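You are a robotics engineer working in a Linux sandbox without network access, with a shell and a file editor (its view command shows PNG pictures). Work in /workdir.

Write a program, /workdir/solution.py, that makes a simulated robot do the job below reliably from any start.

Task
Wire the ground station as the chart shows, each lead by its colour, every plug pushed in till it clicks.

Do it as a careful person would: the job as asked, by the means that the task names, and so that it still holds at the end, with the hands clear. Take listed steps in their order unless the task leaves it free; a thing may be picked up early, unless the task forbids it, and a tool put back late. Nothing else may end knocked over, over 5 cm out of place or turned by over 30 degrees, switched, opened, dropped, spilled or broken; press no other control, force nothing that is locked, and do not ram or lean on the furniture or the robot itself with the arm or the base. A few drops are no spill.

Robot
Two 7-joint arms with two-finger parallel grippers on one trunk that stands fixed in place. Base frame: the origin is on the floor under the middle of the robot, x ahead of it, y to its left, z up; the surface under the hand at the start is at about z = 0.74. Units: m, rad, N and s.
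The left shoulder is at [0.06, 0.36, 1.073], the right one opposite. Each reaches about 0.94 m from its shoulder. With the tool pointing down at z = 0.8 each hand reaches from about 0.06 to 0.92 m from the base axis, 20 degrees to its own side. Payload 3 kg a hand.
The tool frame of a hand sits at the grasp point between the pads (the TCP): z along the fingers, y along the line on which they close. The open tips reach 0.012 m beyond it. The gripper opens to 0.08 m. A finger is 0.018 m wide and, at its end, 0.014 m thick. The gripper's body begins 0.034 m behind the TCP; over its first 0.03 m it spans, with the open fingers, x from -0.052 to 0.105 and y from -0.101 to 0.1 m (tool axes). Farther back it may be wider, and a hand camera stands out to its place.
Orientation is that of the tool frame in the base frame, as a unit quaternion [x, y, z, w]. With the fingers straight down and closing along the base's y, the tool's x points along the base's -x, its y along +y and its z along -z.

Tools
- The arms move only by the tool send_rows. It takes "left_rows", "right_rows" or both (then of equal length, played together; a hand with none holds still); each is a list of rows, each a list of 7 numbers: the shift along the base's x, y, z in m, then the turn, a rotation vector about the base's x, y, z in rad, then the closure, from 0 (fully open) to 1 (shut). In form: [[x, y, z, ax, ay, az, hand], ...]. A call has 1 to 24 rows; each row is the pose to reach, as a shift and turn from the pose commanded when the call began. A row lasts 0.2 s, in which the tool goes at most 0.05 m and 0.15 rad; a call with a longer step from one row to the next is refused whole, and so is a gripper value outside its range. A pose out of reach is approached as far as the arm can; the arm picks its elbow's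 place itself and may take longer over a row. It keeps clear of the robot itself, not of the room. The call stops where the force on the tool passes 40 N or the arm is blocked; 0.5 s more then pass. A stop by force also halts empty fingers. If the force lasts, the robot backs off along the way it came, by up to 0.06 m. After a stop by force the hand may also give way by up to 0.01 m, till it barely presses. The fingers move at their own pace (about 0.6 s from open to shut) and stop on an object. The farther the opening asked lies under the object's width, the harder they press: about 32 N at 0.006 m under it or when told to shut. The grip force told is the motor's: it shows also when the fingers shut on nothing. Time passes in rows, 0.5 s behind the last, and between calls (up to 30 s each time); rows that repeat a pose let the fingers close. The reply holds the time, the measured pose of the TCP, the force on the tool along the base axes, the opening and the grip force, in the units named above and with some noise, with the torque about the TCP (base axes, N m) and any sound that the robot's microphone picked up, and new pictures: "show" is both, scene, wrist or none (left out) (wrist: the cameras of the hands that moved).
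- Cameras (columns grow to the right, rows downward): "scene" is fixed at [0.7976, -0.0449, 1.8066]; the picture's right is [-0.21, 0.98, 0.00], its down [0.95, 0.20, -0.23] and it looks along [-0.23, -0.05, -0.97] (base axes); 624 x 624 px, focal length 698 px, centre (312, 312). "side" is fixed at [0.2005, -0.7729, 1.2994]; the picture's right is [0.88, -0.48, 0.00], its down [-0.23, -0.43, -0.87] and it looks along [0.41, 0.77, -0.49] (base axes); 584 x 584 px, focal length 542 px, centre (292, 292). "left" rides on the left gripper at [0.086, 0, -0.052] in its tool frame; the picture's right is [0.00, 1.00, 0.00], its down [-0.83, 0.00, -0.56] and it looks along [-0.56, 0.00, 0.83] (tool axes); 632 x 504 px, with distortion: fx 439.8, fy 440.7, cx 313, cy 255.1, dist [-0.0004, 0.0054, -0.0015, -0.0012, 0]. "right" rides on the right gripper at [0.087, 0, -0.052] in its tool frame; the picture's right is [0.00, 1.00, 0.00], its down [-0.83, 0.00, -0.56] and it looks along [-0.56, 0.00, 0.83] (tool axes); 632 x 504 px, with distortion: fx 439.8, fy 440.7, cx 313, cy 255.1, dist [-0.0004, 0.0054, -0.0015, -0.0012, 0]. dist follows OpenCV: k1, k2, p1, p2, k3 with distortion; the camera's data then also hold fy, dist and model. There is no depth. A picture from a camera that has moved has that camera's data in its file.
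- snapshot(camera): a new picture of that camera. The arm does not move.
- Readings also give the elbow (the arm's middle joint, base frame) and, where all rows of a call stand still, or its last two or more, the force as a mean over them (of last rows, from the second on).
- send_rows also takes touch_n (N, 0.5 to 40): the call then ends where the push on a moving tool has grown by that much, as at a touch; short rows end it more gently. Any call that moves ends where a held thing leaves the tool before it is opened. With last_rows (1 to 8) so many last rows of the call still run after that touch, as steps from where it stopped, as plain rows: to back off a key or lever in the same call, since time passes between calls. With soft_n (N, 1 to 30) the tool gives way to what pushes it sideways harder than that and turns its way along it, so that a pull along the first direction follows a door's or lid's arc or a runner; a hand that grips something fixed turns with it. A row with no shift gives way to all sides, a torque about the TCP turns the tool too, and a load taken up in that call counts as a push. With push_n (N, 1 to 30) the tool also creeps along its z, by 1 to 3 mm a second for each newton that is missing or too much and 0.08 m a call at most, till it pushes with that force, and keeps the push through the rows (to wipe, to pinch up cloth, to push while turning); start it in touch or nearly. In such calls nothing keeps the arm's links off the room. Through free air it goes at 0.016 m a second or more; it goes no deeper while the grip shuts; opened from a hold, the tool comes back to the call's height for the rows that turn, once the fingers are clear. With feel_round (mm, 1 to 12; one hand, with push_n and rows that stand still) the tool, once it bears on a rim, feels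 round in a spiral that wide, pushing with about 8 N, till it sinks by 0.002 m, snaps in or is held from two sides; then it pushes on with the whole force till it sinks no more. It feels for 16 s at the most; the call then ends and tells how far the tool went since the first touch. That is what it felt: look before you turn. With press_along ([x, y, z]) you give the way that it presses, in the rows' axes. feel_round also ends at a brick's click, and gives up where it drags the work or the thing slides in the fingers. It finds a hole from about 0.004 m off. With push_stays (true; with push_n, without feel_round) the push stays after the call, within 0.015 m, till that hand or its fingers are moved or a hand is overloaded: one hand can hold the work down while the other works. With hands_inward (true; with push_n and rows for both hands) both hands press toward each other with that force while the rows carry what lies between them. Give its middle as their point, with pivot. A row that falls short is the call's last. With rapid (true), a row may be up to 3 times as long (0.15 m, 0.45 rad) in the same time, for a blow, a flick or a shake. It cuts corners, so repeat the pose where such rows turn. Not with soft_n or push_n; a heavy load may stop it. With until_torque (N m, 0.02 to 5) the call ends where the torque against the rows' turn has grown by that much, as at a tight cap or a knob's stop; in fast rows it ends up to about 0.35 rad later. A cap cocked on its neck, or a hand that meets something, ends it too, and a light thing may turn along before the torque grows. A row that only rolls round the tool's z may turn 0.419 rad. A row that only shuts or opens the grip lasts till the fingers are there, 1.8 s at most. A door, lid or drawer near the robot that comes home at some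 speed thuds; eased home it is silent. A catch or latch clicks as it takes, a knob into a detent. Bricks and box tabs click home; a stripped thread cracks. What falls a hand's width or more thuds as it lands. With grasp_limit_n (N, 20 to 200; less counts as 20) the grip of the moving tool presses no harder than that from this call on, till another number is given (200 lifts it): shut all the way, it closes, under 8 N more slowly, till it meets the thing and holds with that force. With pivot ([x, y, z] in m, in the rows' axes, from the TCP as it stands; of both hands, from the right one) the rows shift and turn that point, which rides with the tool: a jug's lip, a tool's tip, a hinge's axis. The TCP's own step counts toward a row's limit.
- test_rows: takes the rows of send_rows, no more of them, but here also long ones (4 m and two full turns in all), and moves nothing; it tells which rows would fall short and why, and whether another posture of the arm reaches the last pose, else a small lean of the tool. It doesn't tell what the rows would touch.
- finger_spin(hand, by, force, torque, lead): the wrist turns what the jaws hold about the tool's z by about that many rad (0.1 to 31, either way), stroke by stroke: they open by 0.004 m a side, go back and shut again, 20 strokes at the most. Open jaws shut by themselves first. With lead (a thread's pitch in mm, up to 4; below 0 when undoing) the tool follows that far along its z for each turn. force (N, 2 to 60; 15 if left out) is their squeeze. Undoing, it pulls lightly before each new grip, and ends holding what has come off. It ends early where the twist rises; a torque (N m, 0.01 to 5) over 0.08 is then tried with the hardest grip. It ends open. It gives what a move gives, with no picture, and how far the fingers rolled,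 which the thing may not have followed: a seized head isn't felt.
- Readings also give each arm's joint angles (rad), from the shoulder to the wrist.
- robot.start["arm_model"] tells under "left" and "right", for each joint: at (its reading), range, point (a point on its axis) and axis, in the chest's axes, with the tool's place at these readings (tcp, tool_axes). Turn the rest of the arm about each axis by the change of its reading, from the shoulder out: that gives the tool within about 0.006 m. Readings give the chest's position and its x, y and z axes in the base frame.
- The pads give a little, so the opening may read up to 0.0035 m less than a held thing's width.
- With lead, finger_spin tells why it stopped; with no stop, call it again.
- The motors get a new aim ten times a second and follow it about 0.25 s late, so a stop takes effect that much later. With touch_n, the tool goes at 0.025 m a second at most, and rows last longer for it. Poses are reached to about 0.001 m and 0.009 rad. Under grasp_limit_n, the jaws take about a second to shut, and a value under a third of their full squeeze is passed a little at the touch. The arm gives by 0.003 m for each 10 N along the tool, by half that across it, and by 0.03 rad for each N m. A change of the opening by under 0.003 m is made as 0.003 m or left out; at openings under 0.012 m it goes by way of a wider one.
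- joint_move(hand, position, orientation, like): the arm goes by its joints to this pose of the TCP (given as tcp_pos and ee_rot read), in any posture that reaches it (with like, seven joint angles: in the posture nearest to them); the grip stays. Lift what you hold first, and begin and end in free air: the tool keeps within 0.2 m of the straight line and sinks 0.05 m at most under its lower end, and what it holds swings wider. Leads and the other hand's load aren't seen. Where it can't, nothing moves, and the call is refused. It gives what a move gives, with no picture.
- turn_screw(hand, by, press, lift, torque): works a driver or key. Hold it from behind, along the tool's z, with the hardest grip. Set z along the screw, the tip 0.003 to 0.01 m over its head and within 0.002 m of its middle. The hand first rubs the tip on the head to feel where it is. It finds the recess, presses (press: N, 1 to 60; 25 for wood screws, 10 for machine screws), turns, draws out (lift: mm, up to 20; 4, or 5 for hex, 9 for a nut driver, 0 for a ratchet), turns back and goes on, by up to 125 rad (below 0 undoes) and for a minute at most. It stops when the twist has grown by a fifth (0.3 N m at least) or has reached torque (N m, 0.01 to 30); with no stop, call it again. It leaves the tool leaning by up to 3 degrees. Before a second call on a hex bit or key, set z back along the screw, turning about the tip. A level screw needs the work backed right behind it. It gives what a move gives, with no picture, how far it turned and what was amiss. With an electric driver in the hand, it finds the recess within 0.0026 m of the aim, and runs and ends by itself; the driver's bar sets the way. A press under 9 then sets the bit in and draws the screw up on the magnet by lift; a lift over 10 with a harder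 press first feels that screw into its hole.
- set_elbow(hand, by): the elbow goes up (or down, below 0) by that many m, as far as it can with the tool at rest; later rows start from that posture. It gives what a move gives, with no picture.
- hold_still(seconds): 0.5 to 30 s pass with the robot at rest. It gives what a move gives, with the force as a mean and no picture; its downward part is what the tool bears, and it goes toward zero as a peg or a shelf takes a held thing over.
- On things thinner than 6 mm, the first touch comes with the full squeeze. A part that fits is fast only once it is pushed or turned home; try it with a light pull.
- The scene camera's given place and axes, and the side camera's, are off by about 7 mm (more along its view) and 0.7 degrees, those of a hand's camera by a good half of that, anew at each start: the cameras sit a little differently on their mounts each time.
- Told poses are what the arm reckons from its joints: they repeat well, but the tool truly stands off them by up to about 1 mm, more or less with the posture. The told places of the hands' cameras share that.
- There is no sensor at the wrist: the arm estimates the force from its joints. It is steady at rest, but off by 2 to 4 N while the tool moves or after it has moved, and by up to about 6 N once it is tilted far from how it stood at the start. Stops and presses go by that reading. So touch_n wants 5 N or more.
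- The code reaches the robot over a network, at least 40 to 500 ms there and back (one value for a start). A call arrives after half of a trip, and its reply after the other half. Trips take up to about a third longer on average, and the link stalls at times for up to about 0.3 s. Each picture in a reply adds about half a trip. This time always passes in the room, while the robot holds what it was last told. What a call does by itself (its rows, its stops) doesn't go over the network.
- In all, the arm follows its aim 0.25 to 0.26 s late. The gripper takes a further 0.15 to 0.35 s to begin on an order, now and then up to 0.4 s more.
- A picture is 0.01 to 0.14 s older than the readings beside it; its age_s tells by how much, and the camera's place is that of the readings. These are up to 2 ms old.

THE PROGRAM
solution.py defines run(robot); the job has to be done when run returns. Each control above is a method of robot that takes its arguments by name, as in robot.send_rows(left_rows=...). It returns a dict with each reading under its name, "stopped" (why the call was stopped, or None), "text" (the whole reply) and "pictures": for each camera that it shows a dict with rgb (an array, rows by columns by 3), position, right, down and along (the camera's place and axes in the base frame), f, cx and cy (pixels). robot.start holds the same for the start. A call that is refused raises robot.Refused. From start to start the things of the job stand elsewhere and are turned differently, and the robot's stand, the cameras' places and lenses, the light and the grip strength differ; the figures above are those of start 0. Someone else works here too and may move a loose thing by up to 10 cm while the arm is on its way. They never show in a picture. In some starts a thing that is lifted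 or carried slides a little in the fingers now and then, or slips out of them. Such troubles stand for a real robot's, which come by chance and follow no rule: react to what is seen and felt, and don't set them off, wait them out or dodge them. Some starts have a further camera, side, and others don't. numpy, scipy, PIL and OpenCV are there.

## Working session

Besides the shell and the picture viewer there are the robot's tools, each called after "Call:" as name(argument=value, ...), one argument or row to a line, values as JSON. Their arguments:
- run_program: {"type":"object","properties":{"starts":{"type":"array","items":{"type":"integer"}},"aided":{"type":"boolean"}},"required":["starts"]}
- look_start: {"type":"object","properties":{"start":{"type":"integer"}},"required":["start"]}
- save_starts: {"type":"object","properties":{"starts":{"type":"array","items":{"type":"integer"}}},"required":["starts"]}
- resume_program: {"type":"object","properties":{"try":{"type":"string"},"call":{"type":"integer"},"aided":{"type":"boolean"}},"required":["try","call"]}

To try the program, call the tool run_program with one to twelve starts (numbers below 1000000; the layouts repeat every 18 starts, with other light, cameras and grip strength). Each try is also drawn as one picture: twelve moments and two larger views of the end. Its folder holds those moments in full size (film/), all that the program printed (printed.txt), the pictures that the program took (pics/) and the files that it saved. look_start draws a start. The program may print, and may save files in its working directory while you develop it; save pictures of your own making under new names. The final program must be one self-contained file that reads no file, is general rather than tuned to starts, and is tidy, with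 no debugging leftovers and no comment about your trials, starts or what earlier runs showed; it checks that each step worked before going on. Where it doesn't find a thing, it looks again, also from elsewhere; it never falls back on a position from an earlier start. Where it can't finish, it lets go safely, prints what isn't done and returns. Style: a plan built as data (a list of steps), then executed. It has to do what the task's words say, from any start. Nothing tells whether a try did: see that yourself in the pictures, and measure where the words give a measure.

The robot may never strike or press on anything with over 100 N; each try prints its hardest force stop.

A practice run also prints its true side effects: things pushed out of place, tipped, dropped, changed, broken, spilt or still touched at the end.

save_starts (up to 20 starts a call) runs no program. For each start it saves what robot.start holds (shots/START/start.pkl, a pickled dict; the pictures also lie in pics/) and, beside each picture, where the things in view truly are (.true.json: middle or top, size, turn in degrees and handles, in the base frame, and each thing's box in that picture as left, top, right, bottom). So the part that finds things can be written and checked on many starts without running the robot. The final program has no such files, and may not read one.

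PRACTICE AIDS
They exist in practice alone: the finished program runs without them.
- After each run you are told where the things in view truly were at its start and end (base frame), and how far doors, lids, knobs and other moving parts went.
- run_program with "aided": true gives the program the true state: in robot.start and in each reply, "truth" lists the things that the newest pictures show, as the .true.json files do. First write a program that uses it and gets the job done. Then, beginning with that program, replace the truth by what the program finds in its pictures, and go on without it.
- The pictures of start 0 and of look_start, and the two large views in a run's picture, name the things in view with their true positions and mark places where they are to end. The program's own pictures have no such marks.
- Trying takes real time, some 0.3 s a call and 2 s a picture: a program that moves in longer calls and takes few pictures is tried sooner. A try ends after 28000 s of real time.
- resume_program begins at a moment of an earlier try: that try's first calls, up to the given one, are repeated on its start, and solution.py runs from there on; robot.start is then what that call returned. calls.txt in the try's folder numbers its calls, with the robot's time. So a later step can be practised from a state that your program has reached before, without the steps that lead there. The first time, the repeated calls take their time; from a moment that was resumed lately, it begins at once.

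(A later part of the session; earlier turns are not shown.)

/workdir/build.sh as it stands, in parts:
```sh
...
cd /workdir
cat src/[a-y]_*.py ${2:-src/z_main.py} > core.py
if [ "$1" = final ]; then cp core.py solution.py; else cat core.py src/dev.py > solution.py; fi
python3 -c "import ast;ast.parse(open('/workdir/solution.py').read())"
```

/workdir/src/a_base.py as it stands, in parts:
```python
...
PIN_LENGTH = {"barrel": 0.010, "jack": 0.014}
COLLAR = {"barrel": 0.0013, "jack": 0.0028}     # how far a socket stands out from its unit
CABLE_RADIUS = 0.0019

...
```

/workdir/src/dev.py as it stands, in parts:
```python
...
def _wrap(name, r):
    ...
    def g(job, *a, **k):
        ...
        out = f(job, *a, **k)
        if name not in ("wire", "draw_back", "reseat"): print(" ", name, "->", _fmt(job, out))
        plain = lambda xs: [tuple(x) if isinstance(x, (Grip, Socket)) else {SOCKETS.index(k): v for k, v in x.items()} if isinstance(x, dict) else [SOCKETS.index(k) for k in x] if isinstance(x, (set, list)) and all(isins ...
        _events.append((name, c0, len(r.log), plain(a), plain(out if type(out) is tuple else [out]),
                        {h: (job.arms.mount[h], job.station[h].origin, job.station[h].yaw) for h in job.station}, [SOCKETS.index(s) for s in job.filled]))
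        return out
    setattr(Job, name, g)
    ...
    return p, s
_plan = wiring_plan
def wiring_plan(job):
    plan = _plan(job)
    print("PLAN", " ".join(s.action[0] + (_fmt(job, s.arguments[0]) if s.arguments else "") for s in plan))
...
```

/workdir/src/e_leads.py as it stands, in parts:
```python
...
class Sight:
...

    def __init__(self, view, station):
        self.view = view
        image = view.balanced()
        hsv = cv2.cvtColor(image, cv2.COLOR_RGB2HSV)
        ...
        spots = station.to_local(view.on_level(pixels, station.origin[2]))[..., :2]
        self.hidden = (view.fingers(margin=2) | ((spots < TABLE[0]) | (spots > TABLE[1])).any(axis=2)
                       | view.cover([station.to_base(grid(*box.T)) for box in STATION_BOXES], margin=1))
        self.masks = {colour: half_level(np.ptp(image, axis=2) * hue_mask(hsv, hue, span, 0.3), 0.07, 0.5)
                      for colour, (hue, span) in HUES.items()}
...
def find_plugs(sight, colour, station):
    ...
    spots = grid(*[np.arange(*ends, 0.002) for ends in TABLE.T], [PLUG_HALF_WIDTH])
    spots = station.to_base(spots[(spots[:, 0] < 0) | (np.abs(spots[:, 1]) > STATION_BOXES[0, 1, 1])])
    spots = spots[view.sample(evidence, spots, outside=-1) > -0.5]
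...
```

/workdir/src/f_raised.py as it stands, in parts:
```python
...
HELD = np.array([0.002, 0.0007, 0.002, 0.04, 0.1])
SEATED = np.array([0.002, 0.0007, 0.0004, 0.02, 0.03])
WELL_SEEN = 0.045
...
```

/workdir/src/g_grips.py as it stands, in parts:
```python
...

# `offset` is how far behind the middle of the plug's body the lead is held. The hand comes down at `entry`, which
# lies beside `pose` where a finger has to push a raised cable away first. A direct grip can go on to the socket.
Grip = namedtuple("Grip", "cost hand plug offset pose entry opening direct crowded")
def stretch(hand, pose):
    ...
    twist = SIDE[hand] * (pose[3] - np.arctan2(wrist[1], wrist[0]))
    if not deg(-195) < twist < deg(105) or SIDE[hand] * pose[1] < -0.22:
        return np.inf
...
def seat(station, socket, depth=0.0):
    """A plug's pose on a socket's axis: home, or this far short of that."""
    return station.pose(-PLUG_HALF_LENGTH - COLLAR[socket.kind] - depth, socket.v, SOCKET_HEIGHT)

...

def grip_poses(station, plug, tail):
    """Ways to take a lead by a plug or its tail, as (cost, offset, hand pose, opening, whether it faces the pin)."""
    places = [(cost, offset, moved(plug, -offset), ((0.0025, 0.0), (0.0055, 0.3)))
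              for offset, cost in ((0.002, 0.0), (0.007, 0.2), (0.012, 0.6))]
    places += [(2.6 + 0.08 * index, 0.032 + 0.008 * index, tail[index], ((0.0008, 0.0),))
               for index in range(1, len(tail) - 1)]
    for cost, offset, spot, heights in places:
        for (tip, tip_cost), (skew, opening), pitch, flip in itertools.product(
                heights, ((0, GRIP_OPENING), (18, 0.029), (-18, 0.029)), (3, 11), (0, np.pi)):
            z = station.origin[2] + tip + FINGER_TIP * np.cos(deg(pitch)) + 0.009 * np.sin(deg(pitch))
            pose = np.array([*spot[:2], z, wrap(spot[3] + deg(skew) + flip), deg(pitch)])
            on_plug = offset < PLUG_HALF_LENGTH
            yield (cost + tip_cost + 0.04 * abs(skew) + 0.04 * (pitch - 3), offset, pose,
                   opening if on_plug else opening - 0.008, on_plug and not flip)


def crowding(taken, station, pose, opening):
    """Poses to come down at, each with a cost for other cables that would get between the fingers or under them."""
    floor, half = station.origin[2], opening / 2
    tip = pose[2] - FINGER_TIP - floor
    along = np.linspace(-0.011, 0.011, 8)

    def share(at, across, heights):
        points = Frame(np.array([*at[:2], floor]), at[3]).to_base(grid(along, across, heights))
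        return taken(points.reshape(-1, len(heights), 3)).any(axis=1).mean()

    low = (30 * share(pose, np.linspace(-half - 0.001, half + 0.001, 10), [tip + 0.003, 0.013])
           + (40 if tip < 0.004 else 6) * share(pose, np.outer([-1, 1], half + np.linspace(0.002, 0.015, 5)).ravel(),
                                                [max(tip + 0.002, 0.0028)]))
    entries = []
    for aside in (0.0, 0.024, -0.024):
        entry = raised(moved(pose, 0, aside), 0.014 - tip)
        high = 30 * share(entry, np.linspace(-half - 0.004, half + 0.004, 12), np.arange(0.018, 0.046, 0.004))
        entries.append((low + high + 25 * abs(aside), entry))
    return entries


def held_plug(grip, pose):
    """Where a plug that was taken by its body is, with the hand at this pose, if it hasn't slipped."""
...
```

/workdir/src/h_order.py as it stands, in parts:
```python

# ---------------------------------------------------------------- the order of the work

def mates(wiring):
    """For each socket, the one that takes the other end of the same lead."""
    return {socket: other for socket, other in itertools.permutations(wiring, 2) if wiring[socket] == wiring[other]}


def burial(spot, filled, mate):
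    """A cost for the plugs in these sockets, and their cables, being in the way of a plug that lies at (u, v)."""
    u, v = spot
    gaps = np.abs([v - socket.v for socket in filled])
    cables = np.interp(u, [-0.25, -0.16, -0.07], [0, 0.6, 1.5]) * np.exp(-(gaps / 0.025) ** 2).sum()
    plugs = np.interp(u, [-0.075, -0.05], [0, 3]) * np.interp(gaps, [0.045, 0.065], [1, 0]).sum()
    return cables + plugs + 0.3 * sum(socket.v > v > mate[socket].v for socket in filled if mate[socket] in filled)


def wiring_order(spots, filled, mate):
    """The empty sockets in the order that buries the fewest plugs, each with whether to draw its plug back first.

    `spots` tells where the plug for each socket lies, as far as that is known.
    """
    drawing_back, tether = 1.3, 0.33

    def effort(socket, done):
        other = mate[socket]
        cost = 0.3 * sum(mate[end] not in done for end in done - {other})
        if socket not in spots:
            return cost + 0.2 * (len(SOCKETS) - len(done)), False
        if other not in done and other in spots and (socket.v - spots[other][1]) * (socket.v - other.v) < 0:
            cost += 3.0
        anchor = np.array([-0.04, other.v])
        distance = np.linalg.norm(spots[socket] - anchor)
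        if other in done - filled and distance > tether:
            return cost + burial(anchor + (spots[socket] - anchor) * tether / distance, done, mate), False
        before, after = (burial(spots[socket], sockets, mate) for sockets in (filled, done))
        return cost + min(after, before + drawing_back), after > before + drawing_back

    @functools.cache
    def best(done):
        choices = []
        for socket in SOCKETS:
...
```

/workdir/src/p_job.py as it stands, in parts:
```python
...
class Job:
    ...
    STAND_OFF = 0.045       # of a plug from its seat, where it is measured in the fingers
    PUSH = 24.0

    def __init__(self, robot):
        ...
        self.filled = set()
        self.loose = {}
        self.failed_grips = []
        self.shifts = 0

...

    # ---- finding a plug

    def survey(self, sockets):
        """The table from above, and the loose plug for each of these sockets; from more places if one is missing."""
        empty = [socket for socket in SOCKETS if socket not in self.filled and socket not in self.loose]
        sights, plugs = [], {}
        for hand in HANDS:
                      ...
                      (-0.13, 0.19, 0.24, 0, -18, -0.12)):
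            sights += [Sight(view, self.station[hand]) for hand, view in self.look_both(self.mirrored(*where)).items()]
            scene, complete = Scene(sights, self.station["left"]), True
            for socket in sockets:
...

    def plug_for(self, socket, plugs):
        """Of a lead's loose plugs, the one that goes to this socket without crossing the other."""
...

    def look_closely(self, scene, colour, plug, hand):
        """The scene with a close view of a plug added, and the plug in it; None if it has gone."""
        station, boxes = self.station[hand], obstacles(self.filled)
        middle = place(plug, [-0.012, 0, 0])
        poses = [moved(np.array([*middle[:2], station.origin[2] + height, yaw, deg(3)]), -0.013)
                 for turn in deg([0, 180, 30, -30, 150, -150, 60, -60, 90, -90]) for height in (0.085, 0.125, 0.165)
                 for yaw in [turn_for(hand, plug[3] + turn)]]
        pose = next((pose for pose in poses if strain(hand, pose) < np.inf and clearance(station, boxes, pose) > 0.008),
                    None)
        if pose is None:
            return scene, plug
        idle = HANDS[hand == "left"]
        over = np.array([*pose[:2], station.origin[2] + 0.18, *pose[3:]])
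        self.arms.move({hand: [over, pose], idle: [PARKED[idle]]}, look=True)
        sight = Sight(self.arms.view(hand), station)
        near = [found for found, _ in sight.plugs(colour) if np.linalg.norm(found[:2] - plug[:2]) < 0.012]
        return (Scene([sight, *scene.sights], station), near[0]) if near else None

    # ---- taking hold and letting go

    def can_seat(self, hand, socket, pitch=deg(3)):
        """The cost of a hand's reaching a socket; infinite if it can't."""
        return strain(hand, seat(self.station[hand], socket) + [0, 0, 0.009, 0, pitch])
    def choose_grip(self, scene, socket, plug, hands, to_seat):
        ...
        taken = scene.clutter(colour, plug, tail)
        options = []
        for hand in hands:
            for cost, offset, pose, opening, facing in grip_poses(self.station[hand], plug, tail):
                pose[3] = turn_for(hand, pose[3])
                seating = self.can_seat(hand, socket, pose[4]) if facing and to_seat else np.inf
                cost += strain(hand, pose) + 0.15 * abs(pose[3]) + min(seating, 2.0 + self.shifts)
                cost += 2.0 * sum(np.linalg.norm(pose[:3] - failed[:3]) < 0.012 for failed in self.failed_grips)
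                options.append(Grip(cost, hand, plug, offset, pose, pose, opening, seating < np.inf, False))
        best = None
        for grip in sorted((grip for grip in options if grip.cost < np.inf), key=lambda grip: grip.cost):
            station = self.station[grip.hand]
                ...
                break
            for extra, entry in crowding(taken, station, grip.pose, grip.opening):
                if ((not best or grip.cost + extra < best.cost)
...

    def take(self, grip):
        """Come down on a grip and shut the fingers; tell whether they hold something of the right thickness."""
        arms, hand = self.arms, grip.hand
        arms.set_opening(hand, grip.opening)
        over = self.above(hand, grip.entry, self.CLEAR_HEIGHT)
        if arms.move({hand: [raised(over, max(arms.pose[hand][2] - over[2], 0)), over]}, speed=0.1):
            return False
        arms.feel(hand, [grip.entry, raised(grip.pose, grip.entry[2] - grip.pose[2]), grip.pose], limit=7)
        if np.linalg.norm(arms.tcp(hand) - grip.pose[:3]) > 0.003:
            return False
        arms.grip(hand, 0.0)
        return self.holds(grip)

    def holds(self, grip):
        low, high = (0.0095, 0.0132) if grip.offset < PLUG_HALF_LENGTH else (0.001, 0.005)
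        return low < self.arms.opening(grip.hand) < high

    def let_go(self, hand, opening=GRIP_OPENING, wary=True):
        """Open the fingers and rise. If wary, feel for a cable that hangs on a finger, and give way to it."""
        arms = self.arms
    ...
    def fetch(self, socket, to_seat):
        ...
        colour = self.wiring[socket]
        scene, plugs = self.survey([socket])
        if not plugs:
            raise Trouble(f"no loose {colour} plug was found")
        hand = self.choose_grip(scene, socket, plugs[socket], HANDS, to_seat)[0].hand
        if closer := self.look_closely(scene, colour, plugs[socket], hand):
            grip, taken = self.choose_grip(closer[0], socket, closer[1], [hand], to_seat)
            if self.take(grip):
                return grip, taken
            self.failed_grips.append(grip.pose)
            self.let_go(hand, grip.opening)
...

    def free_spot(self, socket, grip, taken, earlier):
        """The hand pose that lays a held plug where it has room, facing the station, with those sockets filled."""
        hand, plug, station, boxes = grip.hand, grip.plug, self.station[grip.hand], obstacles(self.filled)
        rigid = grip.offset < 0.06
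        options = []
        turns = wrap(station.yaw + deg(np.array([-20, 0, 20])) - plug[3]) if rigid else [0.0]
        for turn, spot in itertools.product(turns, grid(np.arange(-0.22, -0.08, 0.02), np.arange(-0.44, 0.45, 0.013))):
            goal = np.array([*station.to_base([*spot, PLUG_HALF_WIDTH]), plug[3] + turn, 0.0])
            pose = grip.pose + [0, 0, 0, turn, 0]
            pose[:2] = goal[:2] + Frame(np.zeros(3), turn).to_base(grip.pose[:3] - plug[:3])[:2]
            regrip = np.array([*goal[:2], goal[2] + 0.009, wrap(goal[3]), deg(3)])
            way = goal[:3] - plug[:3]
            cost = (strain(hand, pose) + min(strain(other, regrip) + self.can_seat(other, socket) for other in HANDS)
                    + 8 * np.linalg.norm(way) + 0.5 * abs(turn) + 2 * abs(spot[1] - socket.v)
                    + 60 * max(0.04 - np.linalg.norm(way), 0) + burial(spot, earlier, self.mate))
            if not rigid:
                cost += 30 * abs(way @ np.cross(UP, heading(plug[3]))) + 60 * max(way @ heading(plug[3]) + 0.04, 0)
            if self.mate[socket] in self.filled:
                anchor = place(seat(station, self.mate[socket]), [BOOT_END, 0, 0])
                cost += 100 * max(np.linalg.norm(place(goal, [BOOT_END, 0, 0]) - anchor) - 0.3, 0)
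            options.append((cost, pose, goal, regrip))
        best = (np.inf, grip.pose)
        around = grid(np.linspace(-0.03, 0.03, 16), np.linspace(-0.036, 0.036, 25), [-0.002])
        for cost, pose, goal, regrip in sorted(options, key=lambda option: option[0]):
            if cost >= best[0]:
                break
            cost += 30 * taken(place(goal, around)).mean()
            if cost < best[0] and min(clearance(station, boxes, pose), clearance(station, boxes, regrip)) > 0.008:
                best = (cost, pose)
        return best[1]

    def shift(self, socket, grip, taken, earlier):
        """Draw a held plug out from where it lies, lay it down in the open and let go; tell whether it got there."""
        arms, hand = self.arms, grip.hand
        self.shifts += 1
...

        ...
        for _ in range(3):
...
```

View /workdir/v/w.png

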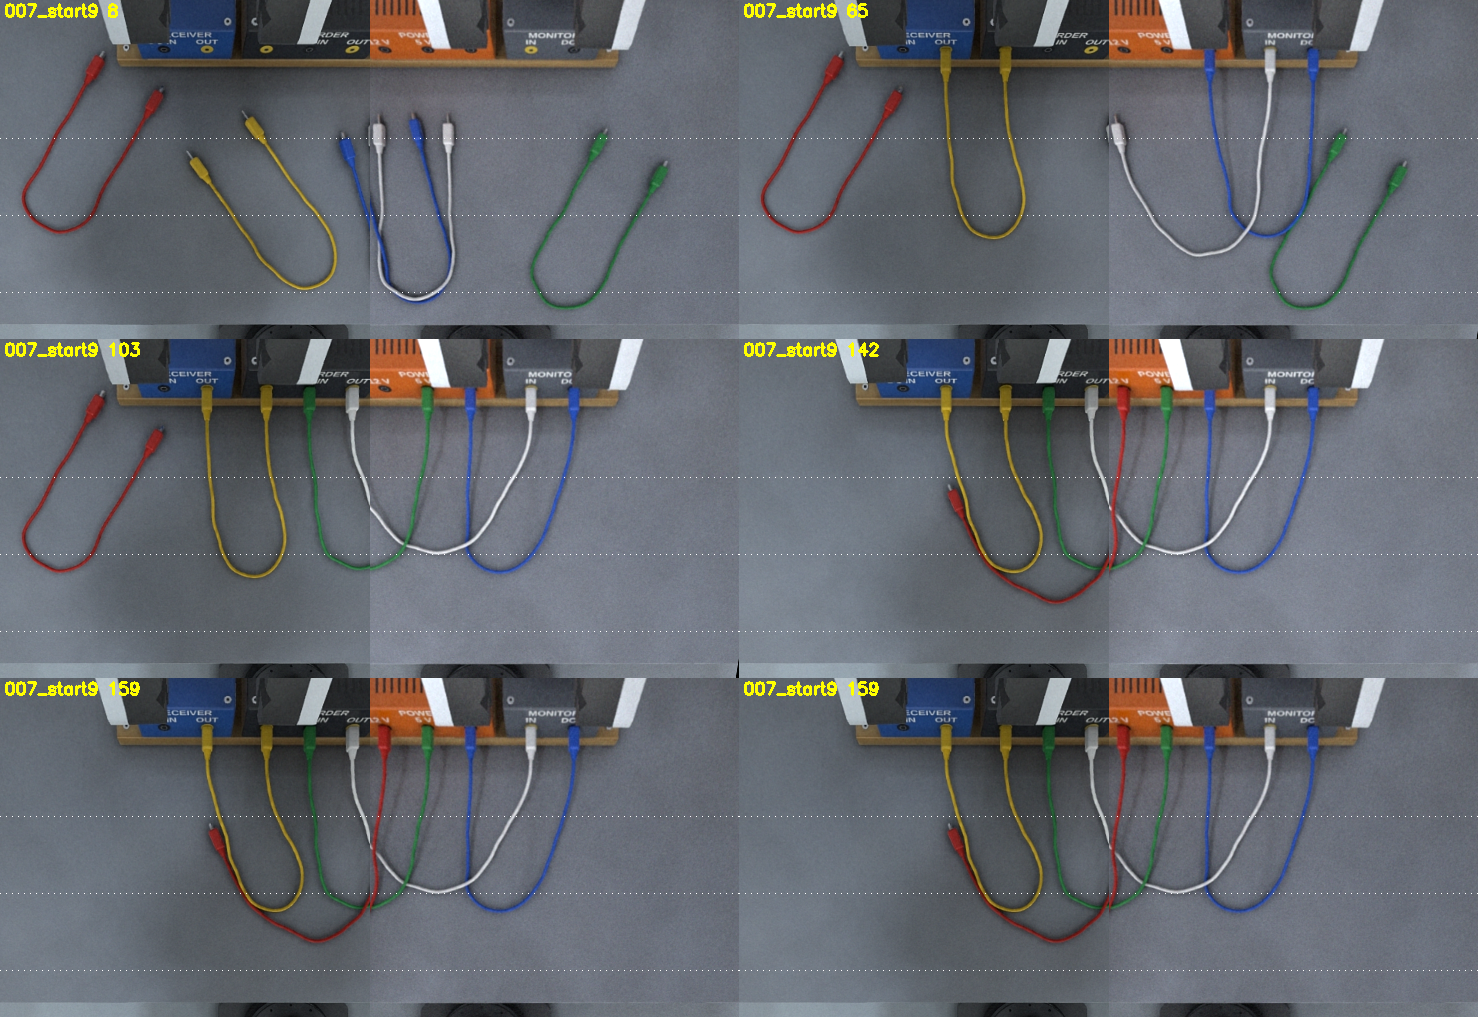

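```bash
cd /workdir && cp -r src src_v2 && python3 - <<'EOF'
import re
def sub(path, old, new, count=1):
    s=open(path).read()
    assert s.count(old)>=1, (path, old)
    open(path,'w').write(s.replace(old,new) if count==0 else s.replace(old,new,count))
sub('src/a_base.py','COLLAR = {"barrel": 0.0013, "jack": 0.0028}     # how far a socket stands out from its unit\n','')
sub('src/f_raised.py','SEATED = np.array([0.002, 0.0007, 0.0004, 0.02, 0.03])','SEATED = np.array([0.002, 0.0007, 0.0, 0.03, 0.0])')
# sight
sub('src/e_leads.py','''    def __init__(self, view, station):
        self.view = view
''','''    def __init__(self, view, station, filled):
        self.view = view
''')
sub('src/e_leads.py','''        self.hidden = (view.fingers(margin=2) | ((spots < TABLE[0]) | (spots > TABLE[1])).any(axis=2)
                       | view.cover([station.to_base(grid(*box.T)) for box in STATION_BOXES], margin=1))
''','''        seated = [place(seat(station, socket), 1.25 * part) for socket in filled for part in PLUG_PARTS[:2]]
        self.hidden = (view.fingers(margin=2) | ((spots < TABLE[0]) | (spots > TABLE[1])).any(axis=2)
                       | view.cover([station.to_base(grid(*box.T)) for box in STATION_BOXES] + seated, margin=1))
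''')
sub('src/e_leads.py','(spots[:, 0] < 0) |','(spots[:, 0] < -PLUG_HALF_WIDTH) |')
# grips
sub('src/g_grips.py','-PLUG_HALF_LENGTH - COLLAR[socket.kind] - depth','-PLUG_HALF_LENGTH - depth')
sub('src/g_grips.py','twist < deg(105)','twist < deg(97)')
s=open('src/g_grips.py').read()
a=s.index('def grip_poses'); b=s.index('def held_plug')
s=s[:a]+'''def grip_poses(station, plug, tail):
    """Ways to take a lead by a plug or its tail, as (cost, offset, hand pose, opening, whether it faces the pin)."""
    on_body = ((0.0025, 0.0), (0.0055, 0.3)), (0, 18, -18), GRIP_OPENING
    on_tail = ((0.0008, 0.0),), (0, 18, -18, 36, -36), 0.016
    places = [(cost, offset, moved(plug, -offset), *on_body) for offset, cost in ((0.002, 0), (0.007, 0.2), (0.012, 0.6))]
    places += [(2.6 + 0.08 * index, 0.032 + 0.008 * index, tail[index], *on_tail) for index in range(1, len(tail) - 1)]
    for cost, offset, spot, heights, skews, opening in places:
        for (tip, tip_cost), skew, pitch, flip in itertools.product(heights, deg(skews), deg([3, 11]), (0, np.pi)):
            z = station.origin[2] + tip + FINGER_TIP * np.cos(pitch) + 0.009 * np.sin(pitch)
            pose = np.array([*spot[:2], z, wrap(spot[3] + skew + flip), pitch])
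            yield (cost + tip_cost + 2.3 * (abs(skew) + pitch), offset, pose, opening + 0.016 * abs(np.tan(skew)),
                   offset < PLUG_HALF_LENGTH and not flip)


def crowding(taken, station, grip):
    """Poses to come down at, each with a cost for other cables that would get between the fingers or under them."""
    floor, half = station.origin[2], grip.opening / 2
    tip = grip.pose[2] - FINGER_TIP - floor
    hover = 0.0155 if grip.offset < 0.045 else 0.009
    along = np.linspace(-0.011, 0.011, 8)

    def share(at, across, heights):
        points = Frame(np.array([*at[:2], floor]), at[3]).to_base(grid(along, across, heights))
        return taken(points.reshape(-1, len(heights), 3)).any(axis=1).mean()

    between = np.linspace(-half - 0.001, half + 0.001, 10)
    under = np.outer([-1, 1], half + np.linspace(0.002, 0.015, 5)).ravel()
    low = (30 * share(grip.pose, between, [tip + 0.003, hover - 0.002])
           + (40 if tip < 0.004 else 6) * share(grip.pose, under, [max(tip + 0.002, 0.0028)]))
    for aside in (0.0, 0.010, -0.010, 0.020, -0.020, 0.028, -0.028):
        entry = raised(moved(grip.pose, 0, aside), hover - tip)
        high = 20 * share(entry, np.linspace(-0.016, 0.016, 12), np.arange(hover + 0.002, 0.046, 0.004))
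        yield low + high + 25 * abs(aside), entry


'''+s[b:]
s=s.replace('''# `offset` is how far behind the middle of the plug's body the lead is held. The hand comes down at `entry`, which
# lies beside `pose` where a finger has to push a raised cable away first. A direct grip can go on to the socket.''',
'''# `offset` is how far behind the middle of the plug's body the lead is held. The shut fingers come down at `entry`,
# which lies beside `pose` where a raised cable has to be pushed away first. A direct grip can go on to the socket.''')
open('src/g_grips.py','w').write(s)

open('src/h_order.py','w').write('''

# ---------------------------------------------------------------- the order of the work

# Where a plug may be laid down, as (u, v, yaw).
PARKING = grid(np.arange(-0.21, -0.08, 0.02), np.arange(-0.44, 0.45, 0.013), [0.0])


def mates(wiring):
    """For each socket, the one that takes the other end of the same lead."""
    return {socket: other for socket, other in itertools.permutations(wiring, 2) if wiring[socket] == wiring[other]}


def cramping(spots):
    """A cost for plugs at these spots lying too near the station for the hand to be turned to them."""
    u, _, yaw = spots.T
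    return np.interp(u + 0.104 * np.sin(np.clip(np.abs(yaw) - deg(10), 0, np.pi / 2)), [-0.05, -0.025], [0, 4])


def burial(spots, socket, other):
    """A cost for the plug in a socket, and its half of the loop to the other socket, being in these spots' way."""
    u, v, _ = spots.T
    span, t = other.v - socket.v, np.linspace(0, 0.5, 30)
    depth = np.sqrt(max(0.58 - 3.2 * span ** 2, 0))
    run = np.column_stack([-0.04 - depth * t * (1 - t), socket.v + span * t * t * (3 - 2 * t)])
    nearness = np.exp(-(np.linalg.norm(spots[:, None, :2] - run, axis=2) / 0.025) ** 2)
    return ((nearness * np.interp(run[:, 0], [-0.17, -0.07], [1.5, 2.5])).max(axis=1)
            + np.interp(u, [-0.075, -0.05], [0, 4]) * np.interp(np.abs(v - socket.v), [0.045, 0.065], [1, 0])
            + 0.15 * ((v - socket.v) * (v - other.v) < 0))


def dragged(spots, socket):
    """Where plugs at these spots are drawn to, and how they turn, when their other end goes into a socket."""
    anchor = np.array([-0.12, socket.v])
    way = spots[:, :2] - anchor
    length = np.linalg.norm(way, axis=1)
    return np.column_stack([anchor + way * (0.38 / np.maximum(length, 0.38))[:, None],
                            np.maximum(np.abs(spots[:, 2]), np.interp(length, [0.28, 0.38], [0, deg(70)]))])


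def hardship(socket, spots, mate):
    """A function that tells how hard a socket's plug is to take from each spot, once given sockets are filled."""
    tables = [(cramping(places), {end: burial(places, end, mate[end]) for end in SOCKETS})
              for places in (spots, dragged(spots, mate[socket]))]

    def cost(filled):
        cramped, buried = tables[mate[socket] in filled]
        return cramped + sum(buried[end] for end in filled)

    return cost


def wiring_order(spots, filled, mate):
    """The empty sockets in the order that buries the fewest plugs, each with whether to draw its plug back first.

    `spots` tells where the plug for each socket lies, as (u, v, yaw), as far as that is known.
    """
    staying = {socket: hardship(socket, spot[None], mate) for socket, spot in spots.items()}
    parked = {socket: hardship(socket, PARKING, mate) for socket in spots}
    drawing = {socket: 1.0 + 5 * np.linalg.norm((PARKING - spot)[:, :2], axis=1) for socket, spot in spots.items()}

    def effort(socket, done):
        other = mate[socket]
        cost = 0.6 * sum(mate[end] not in done for end in done - {other})
        if socket not in spots:
            return cost + 0.2 * (len(SOCKETS) - len(done)), False
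        if other not in done and other in spots and (socket.v - spots[other][1]) * (socket.v - other.v) < 0:
            cost += 3.0
        stay = staying[socket](done)[0]
        draw = (drawing[socket] + parked[socket](done)).min() if done != filled else np.inf
        return cost + min(stay, draw), draw < stay

    @functools.cache
    def best(done):
        choices = []
        for socket in SOCKETS:
            if socket not in done:
                (cost, draw_back), (later, rest) = effort(socket, done), best(done | {socket})
                choices.append((cost + later, ((socket, draw_back), *rest)))
        return min(choices, key=lambda choice: choice[0], default=(0.0, ()))

    return best(frozenset(filled))[1]
''')
sub('src/h_order.py',"draw = (drawing[socket] + parked[socket](done)).min() if done != filled else np.inf","draw = (drawing[socket] + parked[socket](done)).min()")

# job
p='src/p_job.py'
sub(p,'''            sights += [Sight(view, self.station[hand]) for hand, view in self.look_both(self.mirrored(*where)).items()]
''','''            sights += [self.sight(view) for view in self.look_both(self.mirrored(*where)).values()]
''')
sub(p,'''    # ---- finding a plug

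''','''    # ---- finding a plug

    def sight(self, view):
        return Sight(view, self.station[view.hand], [*self.filled, *self.loose])

''')
s=open(p).read()
a=s.index('    def look_closely'); b=s.index('    # ---- taking hold')
s=s[:a]+'''    def look_closely(self, scene, colour, plug, hand):
        """The scene with a close view of a plug added, and the plug in it; None if it has gone."""
        station, boxes = self.station[hand], obstacles(self.filled)
        middle = place(plug, [-0.012, 0, 0])
        poses = [moved(np.array([*middle[:2], station.origin[2] + height, yaw, deg(3)]), -0.013)
                 for turn in deg([0, 180, 30, -30, 150, -150, 60, -60, 90, -90]) for height in (0.085, 0.125, 0.165)
                 for yaw in [turn_for(hand, plug[3] + turn)]]
        pose = next((pose for pose in poses if strain(hand, pose) < np.inf and clearance(station, boxes, pose) > 0.008),
                    self.arms.pose[hand])
        if self.approach(hand, pose, look=True):
            return None
        sight = self.sight(self.arms.view(hand))
        near = [found for found, _ in sight.plugs(colour) if np.linalg.norm(found[:2] - plug[:2]) < 0.012]
        return (Scene([sight, *scene.sights], station), near[0]) if near else None

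    def approach(self, hand, pose, look=False):
        """Bring a hand to a pose from above while the other gets out of its way; tell why that was stopped."""
        idle = HANDS[hand == "left"]
        over = raised(pose, max(self.station[hand].origin[2] + 0.18 - pose[2], 0))
        return self.arms.move({hand: [over, pose], idle: [PARKED[idle]]}, look=look)

'''+s[b:]
s=s.replace('''        options = []
        for hand in hands:
            for cost, offset, pose, opening, facing in grip_poses(self.station[hand], plug, tail):''','''        plug = np.array([*plug[:4], 0.0])
        options = []
        for hand in hands:
            for cost, offset, pose, opening, facing in grip_poses(self.station[hand], plug, tail):''')
s=s.replace('''                cost += strain(hand, pose) + 0.15 * abs(pose[3]) + min(seating, 2.0 + self.shifts)
                cost += 2.0 * sum(np.linalg.norm(pose[:3] - failed[:3]) < 0.012 for failed in self.failed_grips)
''','''                cost += strain(hand, pose) + 0.15 * abs(pose[3]) + min(seating, 2.0 + self.shifts)
                cost += 30 * max(-0.15 - SIDE[hand] * plug[1], 0)
                cost += sum(3 * np.exp(-np.linalg.norm((pose - failed) / [0.02, 0.02, 0.01, 1, 1]))
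                            for failed in self.failed_grips)
''')
s=s.replace('crowding(taken, station, grip.pose, grip.opening)','crowding(taken, station, grip)')
a=s.index('    def take(self'); b=s.index('    def holds')
s=s[:a]+'''    def take(self, grip):
        """Come down with shut fingers, part them over a grip and take hold. Gives the grip as it was made, or None."""
        arms, hand = self.arms, grip.hand
        arms.set_opening(hand, 0.0)
        over = self.above(hand, grip.entry, self.CLEAR_HEIGHT)
        if arms.move({hand: [raised(over, max(arms.pose[hand][2] - over[2], 0)), over]}, speed=0.1):
            return None
        hover = raised(grip.pose, grip.entry[2] - grip.pose[2])
        if not arms.feel(hand, [grip.entry, hover]):
            arms.feel(hand, [raised(hover, arms.pose[hand][2] + 0.003 - hover[2])])
        arms.grip(hand, grip.opening)
        arms.feel(hand, [raised(grip.pose, height) for height in np.linspace(0.004, 0, 5)], limit=7)
        pose = arms.pose[hand]
        if np.linalg.norm((pose - grip.pose)[:2]) > 0.003 or pose[2] - grip.plug[2] > FINGER_TIP + 0.0025:
            return None
        arms.grip(hand, 0.0)
        return grip._replace(pose=pose) if self.holds(grip) else None

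'''+s[b:]
s=s.replace('''            if self.take(grip):
                return grip, taken
''','''            if made := self.take(grip):
                return made, taken
''')
a=s.index('    def free_spot'); b=s.index('    def draw_back')
s=s[:a]+'''    def free_spot(self, socket, grip, taken, earlier):
        """The hand pose that lays a held plug where it has room, facing the station, with those sockets filled."""
        hand, plug, station, boxes = grip.hand, grip.plug, self.station[grip.hand], obstacles(self.filled)
        rigid = grip.offset < 0.06
        turns = wrap(station.yaw + deg(np.array([-20, 0, 20])) - plug[3]) if rigid else [0.0]
        hardships = hardship(socket, PARKING, self.mate)(earlier)
        options = []
        for turn, (spot, hard) in itertools.product(turns, zip(PARKING[:, :2], hardships)):
            goal = np.array([*station.to_base([*spot, PLUG_HALF_WIDTH]), plug[3] + turn, 0.0])
            pose = grip.pose + [0, 0, 0, turn, 0]
            pose[:2] = goal[:2] + Frame(np.zeros(3), turn).to_base(grip.pose[:3] - plug[:3])[:2]
            regrip = np.array([*goal[:2], goal[2] + 0.009, wrap(goal[3]), deg(3)])
            way = goal[:3] - plug[:3]
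            cost = (strain(hand, pose) + min(strain(other, regrip) + self.can_seat(other, socket) for other in HANDS)
                    + 6 * np.linalg.norm(way) + 0.5 * abs(turn) + abs(spot[1] - socket.v)
                    + 60 * max(0.04 - np.linalg.norm(way), 0) + hard)
            if not rigid:
                cost += 30 * abs(way @ np.cross(UP, heading(plug[3]))) + 60 * max(way @ heading(plug[3]) + 0.04, 0)
            if self.mate[socket] in self.filled:
                anchor = place(seat(station, self.mate[socket]), [BOOT_END, 0, 0])
                cost += 100 * max(np.linalg.norm(place(goal, [BOOT_END, 0, 0]) - anchor) - 0.33, 0)
            options.append((cost, pose, goal, regrip))
        best = (np.inf, grip.pose)
        around = grid(np.linspace(-0.03, 0.03, 16), np.linspace(-0.036, 0.036, 25), [-0.002])
        for cost, pose, goal, regrip in sorted(options, key=lambda option: option[0]):
            if cost >= best[0]:
                break
            cost += 30 * taken(place(goal, around)).mean()
            if (cost < best[0] and min(clearance(station, boxes, pose), clearance(station, boxes, regrip)) > 0.008
                    and all(clearance(station, boxes, passed) > 0.002
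                            for passed in self.arms.spread(hand, self.shift_path(hand, pose), 0.15))):
                best = (cost, pose)
        return best[1]

    def shift_path(self, hand, goal):
        """Waypoints that lift a held lead a little, draw it away from the station and bring it over a goal."""
        start, back = self.arms.pose[hand], -heading(self.station[hand].yaw)
        up = raised(start, max(goal[2] + 0.018 - start[2], 0))
        return [up, up + [*(max((goal - start)[:3] @ back, 0) * back), 0, 0], raised(goal, up[2] - goal[2])]

    def shift(self, socket, grip, taken, earlier):
        """Draw a held plug out from where it lies, lay it down in the open and let go; tell whether it got there."""
        arms, hand = self.arms, grip.hand
        self.shifts += 1
        goal = self.free_spot(socket, grip, taken, earlier)
        arrived = arms.feel(hand, self.shift_path(hand, goal)) and self.holds(grip)
        down = raised(arms.pose[hand], goal[2] - arms.pose[hand][2])
        arms.feel(hand, [raised(down, height) for height in np.linspace(0.004, 0.001, 4)], limit=7)
        self.let_go(hand, grip.opening, wary=bool(self.filled))
        return arrived

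'''+s[b:]
s=s.replace('self.failed_grips, self.shifts = [], 0','self.shifts = 0')
s=s.replace('''    PUSH = 24.0
''','''    PUSHES = (24.0, 27.0, 30.0)
''')
s=s.replace('''        for _ in range(2):
            home = self.measure_held''','''        for push in self.PUSHES:
            home = self.measure_held''')
s=s.replace('moved(home, -pin - 0.015), moved(home, -pin - 0.003)','moved(home, -pin - 0.017), moved(home, -pin - 0.005)').replace('push_n=self.PUSH,','push_n=push,')
s=s.replace("for _ in range(5):\n            if not (hold","for _ in range(6):\n            if not (hold")
s=s.replace('''        self.arms.move({other: [self.above(hand, pose, 0.18) if other == hand else PARKED[other]] for other in HANDS})
        if self.take(grip):''','''        self.approach(hand, self.above(hand, pose, 0.14))
        if self.take(grip):''')
s=s.replace('short > 0.003','short > 0.002')
open(p,'w').write(s)

open('src/z_main.py','w').write('''

# ---------------------------------------------------------------- the plan

Step = namedtuple("Step", "action arguments", defaults=[()])
SETTING_UP = (Step("locate_station"), Step("calibrate_cameras"), Step("study_chart"))
ROUNDS = 5


def make_plan(job, first):
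    """The steps that fill every empty socket, from where the plugs now lie, and the check that follows.

    Drawing plugs back moves their leads, so a first plan that has such steps ends after them.
    """
    taken = job.filled | set(job.loose)
    order = wiring_order(job.plug_spots(), taken, job.mate)
    sockets = [socket for socket, _ in order]
    clearing = [Step("draw_back", (socket, taken | set(sockets[:index])))
                for index, (socket, awkward) in enumerate(order) if awkward]
    if first and clearing:
        return clearing
    return [*[Step("reseat", (socket,)) for socket in job.loose], *clearing,
            *[Step("wire", (socket,)) for socket in sockets], Step("inspect")]


def execute(job, step):
    """Carry out a step; tell whether it worked."""
    try:
        getattr(job, step.action)(*step.arguments)
    except (Trouble, job.arms.robot.Refused) as trouble:
        print(f"Step {step.action} failed: {trouble}")
        return False
    return True


def run(robot):
    job = Job(robot)
    if all(execute(job, step) for step in SETTING_UP):
        for turn in range(ROUNDS):
            for step in make_plan(job, first=turn == 0):
                execute(job, step)
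            if len(job.filled) == len(SOCKETS):
                break
    job.withdraw()
    missing = [socket.name for socket in SOCKETS if socket not in job.filled]
    print("Not wired: " + ", ".join(missing) if missing else "All plugs are in.")
''')
sub(p,'''    def plug_for(self''','''    def plug_spots(self):
        """Where the plug for each empty socket lies, as (u, v, yaw), as far as it is found."""
        station = self.station["left"]
        _, plugs = self.survey([socket for socket in SOCKETS if socket not in {*self.filled, *self.loose}])
        return {socket: np.array([*station.to_local(plug[:3])[:2], wrap(plug[3] - station.yaw)])
                for socket, plug in plugs.items()}

    def plug_for(self''')
sub('src/dev.py','''_plan = wiring_plan
def wiring_plan(job):
    plan = _plan(job)''','''_plan = make_plan
def make_plan(job, first):
    plan = _plan(job, first)''')
sub('vz.py',"def sight(s,i,h=None):\n        v=s.view(i,h); return Sight(v,s.st[v.hand])","def filled(s,i):\n        e=[e for e in s.E if e[2]<=i+1]; return [SOCKETS[k] for k in e[-1][6]] if e else []\n    def sight(s,i,h=None):\n        v=s.view(i,h); return Sight(v,s.st[v.hand],s.filled(i))")
EOF
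./build.sh dev && cat > m4.py <<'EOF'
from vz import *
import time
L=pickle.load(open('lay.pkl','rb')); mate=mates(WIRING)
for k,v in L.items():
    spots={SOCKETS[i]:np.r_[p,0.25] for i,p in v.items()}
    t=time.time(); o=wiring_order(spots,set(),mate); done=set(); out=[]
    for s,d in o:
        if d:
            c=1+5*np.linalg.norm((PARKING-spots[s])[:,:2],axis=1)+hardship(s,PARKING,mate)(done); j=c.argmin()
            out.append(f'{SOCKETS.index(s)}{WIRING[s][0]}*({spots[s][0]*1e3:.0f},{spots[s][1]*1e3:.0f}>{PARKING[j,0]*1e3:.0f},{PARKING[j,1]*1e3:.0f} {c[j]:.1f})')
        else: out.append(f'{SOCKETS.index(s)}{WIRING[s][0]}({hardship(s,spots[s][None],mate)(done)[0]:.1f})')
        done.add(s)
    print(k,' '.join(out),f'{time.time()-t:.1f}s')
EOF
python3 m4.py
```

```text
0 1y(0.0) 2y(0.0) 5r*(-29,153>-90,80 1.5) 0r*(-43,242>-90,275 1.3) 3g(0.0) 6g*(-110,-327>-150,-323 1.2) 4w(0.0) 8w(0.0) 9b*(-69,-176>-90,-258 1.5) 7b*(-83,-82>-90,-128 1.6) 0.2s
1 1y*(-35,170>-90,171 1.3) 2y(0.0) 4w(0.0) 8w(0.2) 9b*(-28,-155>-90,-141 1.6) 7b*(-50,-67>-90,-63 1.5) 0r(0.0) 5r*(-68,212>-110,301 1.5) 3g*(-25,-287>-90,-323 1.4) 6g*(-34,-377>-150,-375 1.7) 0.3s
2 1y(0.0) 2y(0.0) 3g(0.0) 6g(0.0) 9b(0.3) 7b*(-29,80>-90,28 1.7) 4w*(-28,-91>-90,-24 1.8) 8w*(-36,-181>-90,-193 1.7) 5r(0.3) 0r*(-48,319>-90,288 1.3) 0.3s
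3 4w(0.0) 8w(0.0) 9b(0.3) 7b*(-71,26>-110,80 1.4) 1y(0.0) 2y(0.0) 3g(1.0) 6g*(-54,-351>-150,-349 1.6) 5r(0.0) 0r*(-66,360>-130,327 1.4) 0.2s
4 4w(0.0) 8w(0.2) 9b*(-35,-47>-90,-50 1.6) 7b*(-39,43>-110,80 1.4) 1y(0.0) 2y(0.0) 3g*(-64,-239>-90,-310 1.4) 6g*(-66,-329>-150,-323 1.6) 5r*(29,345>-90,340 1.6) 0r*(-9,426>-150,431 1.7) 0.3s
7 3g(0.0) 6g*(-64,-244>-90,-232 1.1) 4w(0.6) 8w(0.2) 9b(1.0) 7b*(-38,74>-150,119 1.7) 2y(0.0) 1y(0.0) 5r(0.0) 0r*(-59,355>-90,288 1.4) 0.2s
9 9b(0.0) 7b(0.0) 2y(0.0) 1y(0.0) 8w(0.2) 4w(0.2) 3g(0.2) 6g(0.2) 5r*(-49,279>-90,275 1.2) 0r*(-4,357>-90,288 1.6) 0.2s
10 1y(0.0) 2y(0.0) 4w(0.0) 8w*(-46,-237>-90,-232 1.2) 3g(0.0) 6g(0.0) 9b(1.1) 7b*(-54,32>-190,106 1.9) 5r(0.0) 0r(0.0) 0.2s
13 9b(0.0) 7b(0.0) 1y(0.0) 2y(0.0) 4w*(-31,-134>-90,-89 1.4) 8w(0.3) 3g(0.6) 6g(0.1) 5r*(-50,296>-90,301 1.2) 0r*(-63,385>-150,379 1.4) 0.2s
15 9b(0.0) 7b(0.0) 2y(0.0) 1y*(-46,217>-90,223 1.2) 8w(0.4) 4w(0.2) 3g*(-161,-250>-170,-297 1.3) 6g*(-124,-332>-150,-336 1.3) 5r*(82,346>-90,340 1.9) 0r*(36,423>-90,288 1.9) 0.2s
17 9b(0.0) 7b(0.0) 1y(0.0) 2y(0.0) 4w*(-44,-127>-90,-89 1.3) 8w(0.5) 0r(0.0) 5r*(-25,246>-90,314 1.5) 3g*(-80,-281>-90,-310 1.2) 6g*(-75,-371>-150,-362 1.5) 0.2s
```

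```bash
cd /workdir && cat > ed.py <<'EOF'
def sub(path, old, new):
    path='/workdir/src/'+path if not path.startswith('/') else path
    s=open(path).read()
    assert s.count(old)==1, (path, s.count(old), old)
    open(path,'w').write(s.replace(old,new))
def between(path, a, b, new):
    path='/workdir/src/'+path
    s=open(path).read()
    i=s.index(a); j=s.index(b,i) if b else len(s)
    open(path,'w').write(s[:i]+new+s[j:])
EOF
python3 - <<'EOF'
from ed import *
sub('h_order.py','np.arange(-0.21, -0.08, 0.02)','np.arange(-0.22, -0.09, 0.02)')
sub('h_order.py','deg(10), 0, np.pi / 2)), [-0.05, -0.025], [0, 4])','deg(12), 0, np.pi / 2)), [-0.045, -0.025], [0, 4])')
sub('h_order.py','''def wiring_order(''','''def crossing(socket, v, spots, mate):
    """A cost for a socket's plug being brought to v, if that isn't well on its own side of the lead's other plug."""
    other = mate[socket]
    lead = (v - spots[other][1]) * np.sign(socket.v - other.v) if other in spots else 1.0
    return np.interp(lead, [0.0, 0.05], [3, 0])


def wiring_order(''')
sub('h_order.py','''    drawing = {socket: 1.0 + 5 * np.linalg.norm((PARKING - spot)[:, :2], axis=1) for socket, spot in spots.items()}
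''','''    drawing = {socket: 1 + 5 * np.linalg.norm((PARKING - spot)[:, :2], axis=1) + crossing(socket, PARKING[:, 1], spots, mate)
               for socket, spot in spots.items()}
''')
sub('h_order.py','''        if other not in done and other in spots and (socket.v - spots[other][1]) * (socket.v - other.v) < 0:
            cost += 3.0
''','''        if other not in done:
            cost += crossing(socket, socket.v, spots, mate)
''')
between('p_job.py','    def survey(','    def plug_for(','''    def survey(self, colours):
        """Look at the table from above and note where these leads' loose plugs lie; from more places if need be."""
        empty = [socket for socket in SOCKETS
                 if self.wiring[socket] in colours and socket not in {*self.filled, *self.loose}]
        sights, self.plugs = [], {}
        for hand in HANDS:
            self.arms.set_opening(hand, GRIP_OPENING)
        for where in ((-0.165, 0.21, 0.36, 0, -22), (-0.06, 0.38, 0.30, 0, -10), (-0.13, 0.19, 0.24, 0, -18, 0.12),
                      (-0.13, 0.19, 0.24, 0, -18, -0.12)):
            sights += [self.sight(view) for view in self.look_both(self.mirrored(*where)).values()]
            scene, complete = Scene(sights, self.station["left"]), True
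            for socket in empty:
                wanted = 1 + (self.mate[socket] in empty)
                found = [plug for plug, _ in scene.plugs(self.wiring[socket])[:wanted]]
                complete &= len(found) == wanted
                if found:
                    self.plugs[socket] = self.plug_for(socket, found)
            if complete:
                break
        return scene

    def spots(self):
        """Where the last survey found the plug for each socket, as (u, v, yaw)."""
        station = self.station["left"]
        return {socket: np.array([*station.to_local(plug[:3])[:2], wrap(plug[3] - station.yaw)])
                for socket, plug in self.plugs.items()}

''')
sub('p_job.py','''        scene, plugs = self.survey([socket])
        if not plugs:
            raise Trouble(f"no loose {colour} plug was found")
        hand = self.choose_grip(scene, socket, plugs[socket], HANDS, to_seat)[0].hand
        if closer := self.look_closely(scene, colour, plugs[socket], hand):
''','''        scene = self.survey([colour])
        if socket not in self.plugs:
            raise Trouble(f"no loose {colour} plug was found")
        hand = self.choose_grip(scene, socket, self.plugs[socket], HANDS, to_seat)[0].hand
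        if closer := self.look_closely(scene, colour, self.plugs[socket], hand):
''')
sub('p_job.py','''        self.loose = {}
        self.failed_grips = []''','''        self.loose, self.plugs = {}, {}
        self.failed_grips = []''')
sub('p_job.py','''        hardships = hardship(socket, PARKING, self.mate)(earlier)
''','''        hardships = hardship(socket, PARKING, self.mate)(earlier) + crossing(socket, PARKING[:, 1], self.spots(), self.mate)
''')
sub('z_main.py','''    taken = job.filled | set(job.loose)
    order = wiring_order(job.plug_spots(), taken, job.mate)
''','''    job.survey(COLOURS)
    taken = job.filled | set(job.loose)
    order = wiring_order(job.spots(), taken, job.mate)
''')
sub('dev.py','''        if name not in ("wire", "draw_back", "reseat"): print(" ", name''','''        if name == "survey": out_, out = out, job.plugs
        if name not in ("wire", "draw_back", "reseat"): print(" ", name''')
sub('dev.py','''job.filled]))
        return out''','''job.filled]))
        return out_ if name == "survey" else out''')
sub('dev.py','''        if name == "survey": out_, out = out, job.plugs''','''        if name == "survey": out_, out = out, dict(job.plugs)''')
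sub('dev.py',"""else [SOCKETS.index(k) for k in x] if isinstance(x, (set, list)) and all(isinstance(k, Socket) for k in x)""","""else [SOCKETS.index(k) for k in x] if isinstance(x, (set, frozenset, list)) and all(isinstance(k, Socket) for k in x)""")
sub('dev.py','plain(out if type(out) is tuple else [out])','plain(out if type(out) is tuple else [out])')
s=open('/workdir/m4.py').read().replace('+hardship(s,PARKING,mate)(done);','+hardship(s,PARKING,mate)(done)+crossing(s,PARKING[:,1],spots,mate);')
open('/workdir/m4.py','w').write(s)
EOF
cat > tr.py <<'EOF'
import sys,re,glob
def short(g):
    g=re.sub(r'\.\d(?=[ °\]])','',g); return g.replace('left','L').replace('right','R')
for name in sys.argv[1:]:
  name,*rng=name.split(':')
  for d in sorted(glob.glob(f'/workdir/runs/{name}')):
    L=open(d+'/trace.txt').read().split('\n')
    print('==',d.split('/')[-1]); blocks=[]; oks=[]
    def flush():
        if oks: print('  ok:',' '.join(oks)); oks.clear()
    for l in L:
        if re.search(r'\] (WIRE|DRAW_BACK|RESEAT|PLAN|INSPECT 0|Step|All|Not)',l) or not blocks: blocks.append([])
        blocks[-1].append(l)
    for b in blocks:
        t='\n'.join(b); n=int(re.match(r'\[(\d+)',b[0]).group(1))
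        if rng and not int(rng[0])<=n<=int(rng[1]): continue
        stops=[l for l in b if ('  < ' in l and 'snap' not in l) or '   F ' in l]
        if not rng and not stops and t.count('take ->')==1 and t.count('look_closely')==1 and ('push_home -> True' in t and t.count('measure_held')==1 or 'DRAW' in b[0] and 'shift -> True' in t):
            g=re.findall(r'take -> G\((.*)\)',t)[-1]
            oks.append(('d' if 'DRAW' in b[0] else '')+b[0].split()[-1][1:3]+('t' if int(re.search(r'off(\d+)',g).group(1))>14 else '')+('c' if 'crowded' in g else '')+('s' if 'side' in g else '')); continue
        if 'INSPECT' in b[0]:
            flush(); v=[l.split('INSPECT ')[1].replace('[',' ').split()[:4] for l in b if 'INSPECT' in l]
            print('  INSPECT',' '.join(f"{a[0]}:{a[3]}"+('' if a[1]=='True' else 'F')+('' if float(a[2])>0.07 else f'(q{a[2]})') for a in v)); continue
        if 'PLAN' not in b[0]: flush()
        for l in b:
            l=re.sub(r'stopped in row (\d+) \((\w)\w+ hand\): (the force on the tool )?',r'\2 row\1 ',l); l=re.sub(r'; the commanded pose.*?(\S+)$',r' \1',l); l=re.sub(r' +',' ',l)
            l=l.replace('changed by as much as was asked','touch').replace('it sank and bears again, or is held from two sides','sank')
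            if 'inspect ->' in l or not l or ('survey' in l and len(l)>150): continue
            if not rng and re.search(r'survey|look_closely -> \(|carry -> True|measure_held -> \[|PLAN|shift -> True|take -> G|snap',l): continue
            if not rng and 'choose_grip' in l and any('look_closely -> (' in m for m in b[b.index(next(x for x in b if x.startswith(l.split(']')[0]) and 'choose_grip' in x))+1:][:1]): continue
            print('   ',short(re.sub(r'^\[(\d+) [\d.]+\]',r'\1',l))[:150] if not rng else l[:170])
    flush()
EOF
./build.sh dev && python3 m4.py && python3 tr.py 007_start9 | head -30
```

```text
0 1y(0.0) 2y(0.0) 5r*(-29,153>-100,80 1.5) 0r*(-43,242>-100,275 1.3) 3g(0.0) 6g*(-110,-327>-140,-323 1.2) 4w(0.0) 8w(0.0) 9b*(-69,-176>-100,-258 1.5) 7b*(-83,-82>-100,-128 1.7) 0.3s
1 4w(0.0) 8w(0.2) 9b*(-28,-155>-100,-258 1.6) 7b(0.3) 5r(0.0) 0r(0.8) 1y*(-35,170>-100,171 1.6) 2y(0.3) 3g*(-25,-287>-100,-323 1.4) 6g*(-34,-377>-140,-375 1.7) 0.3s
2 3g(0.0) 6g(0.0) 9b(0.3) 7b*(-29,80>-140,119 1.7) 1y(0.0) 2y(0.2) 4w*(-28,-91>-100,-24 1.8) 8w*(-36,-181>-120,-310 1.8) 5r(0.3) 0r*(-48,319>-100,301 1.3) 0.2s
3 4w(0.0) 8w(0.0) 9b(0.3) 7b*(-71,26>-120,80 1.4) 1y(0.0) 2y(0.0) 3g(1.0) 6g*(-54,-351>-140,-349 1.6) 5r(0.0) 0r*(-66,360>-120,327 1.3) 0.2s
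4 1y(0.0) 2y(0.0) 3g(0.0) 6g*(-66,-329>-140,-323 1.4) 4w(1.1) 8w(0.2) 9b*(-35,-47>-100,-141 1.9) 7b*(-39,43>-180,106 1.9) 5r*(29,345>-100,340 1.6) 0r*(-9,426>-140,431 1.7) 0.3s
7 3g(0.0) 6g*(-64,-244>-100,-245 1.2) 4w(0.6) 8w(0.2) 9b(1.0) 7b*(-38,74>-140,119 1.7) 2y(0.0) 1y(0.0) 5r(0.0) 0r*(-59,355>-120,327 1.3) 0.2s
9 9b(0.0) 7b(0.0) 2y(0.0) 1y(0.0) 8w(0.2) 4w(0.2) 3g(0.2) 6g(0.2) 5r(0.0) 0r*(-4,357>-140,353 1.7) 0.2s
10 1y(0.0) 2y(0.0) 4w(0.0) 8w(0.7) 3g(0.0) 6g(0.0) 9b(1.1) 7b*(-54,32>-200,93 1.9) 5r(0.0) 0r(0.0) 0.2s
13 9b(0.0) 7b(0.0) 1y(0.0) 2y(0.0) 4w*(-31,-134>-100,-89 1.4) 8w(0.3) 3g(0.6) 6g(0.1) 5r(0.0) 0r*(-63,385>-140,379 1.4) 0.2s
15 9b(0.0) 7b(0.0) 1y(0.6) 2y(0.0) 8w(0.4) 4w(0.2) 3g*(-161,-250>-220,-271 1.4) 6g*(-124,-332>-140,-336 1.3) 5r*(82,346>-100,340 1.9) 0r*(36,423>-140,418 1.9) 0.3s
17 9b(0.0) 7b(0.0) 1y(0.0) 2y(0.0) 4w*(-44,-127>-100,-89 1.4) 8w(0.5) 3g*(-80,-281>-100,-310 1.2) 6g*(-75,-371>-140,-362 1.5) 5r*(-25,246>-100,262 1.4) 0r*(-81,316>-100,301 1.1) 0.3s
== 007_start9Traceback (most recent call last):
  File "/workdir/tr.py", line 19, in <module>
    g=re.findall(r'take -> G\((.*)\)',t)[-1]
      ~~~~~~~~~~~~~~~~~~~~~~~~~~~~~~~~~~^^^^
IndexError: list index out of range
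```

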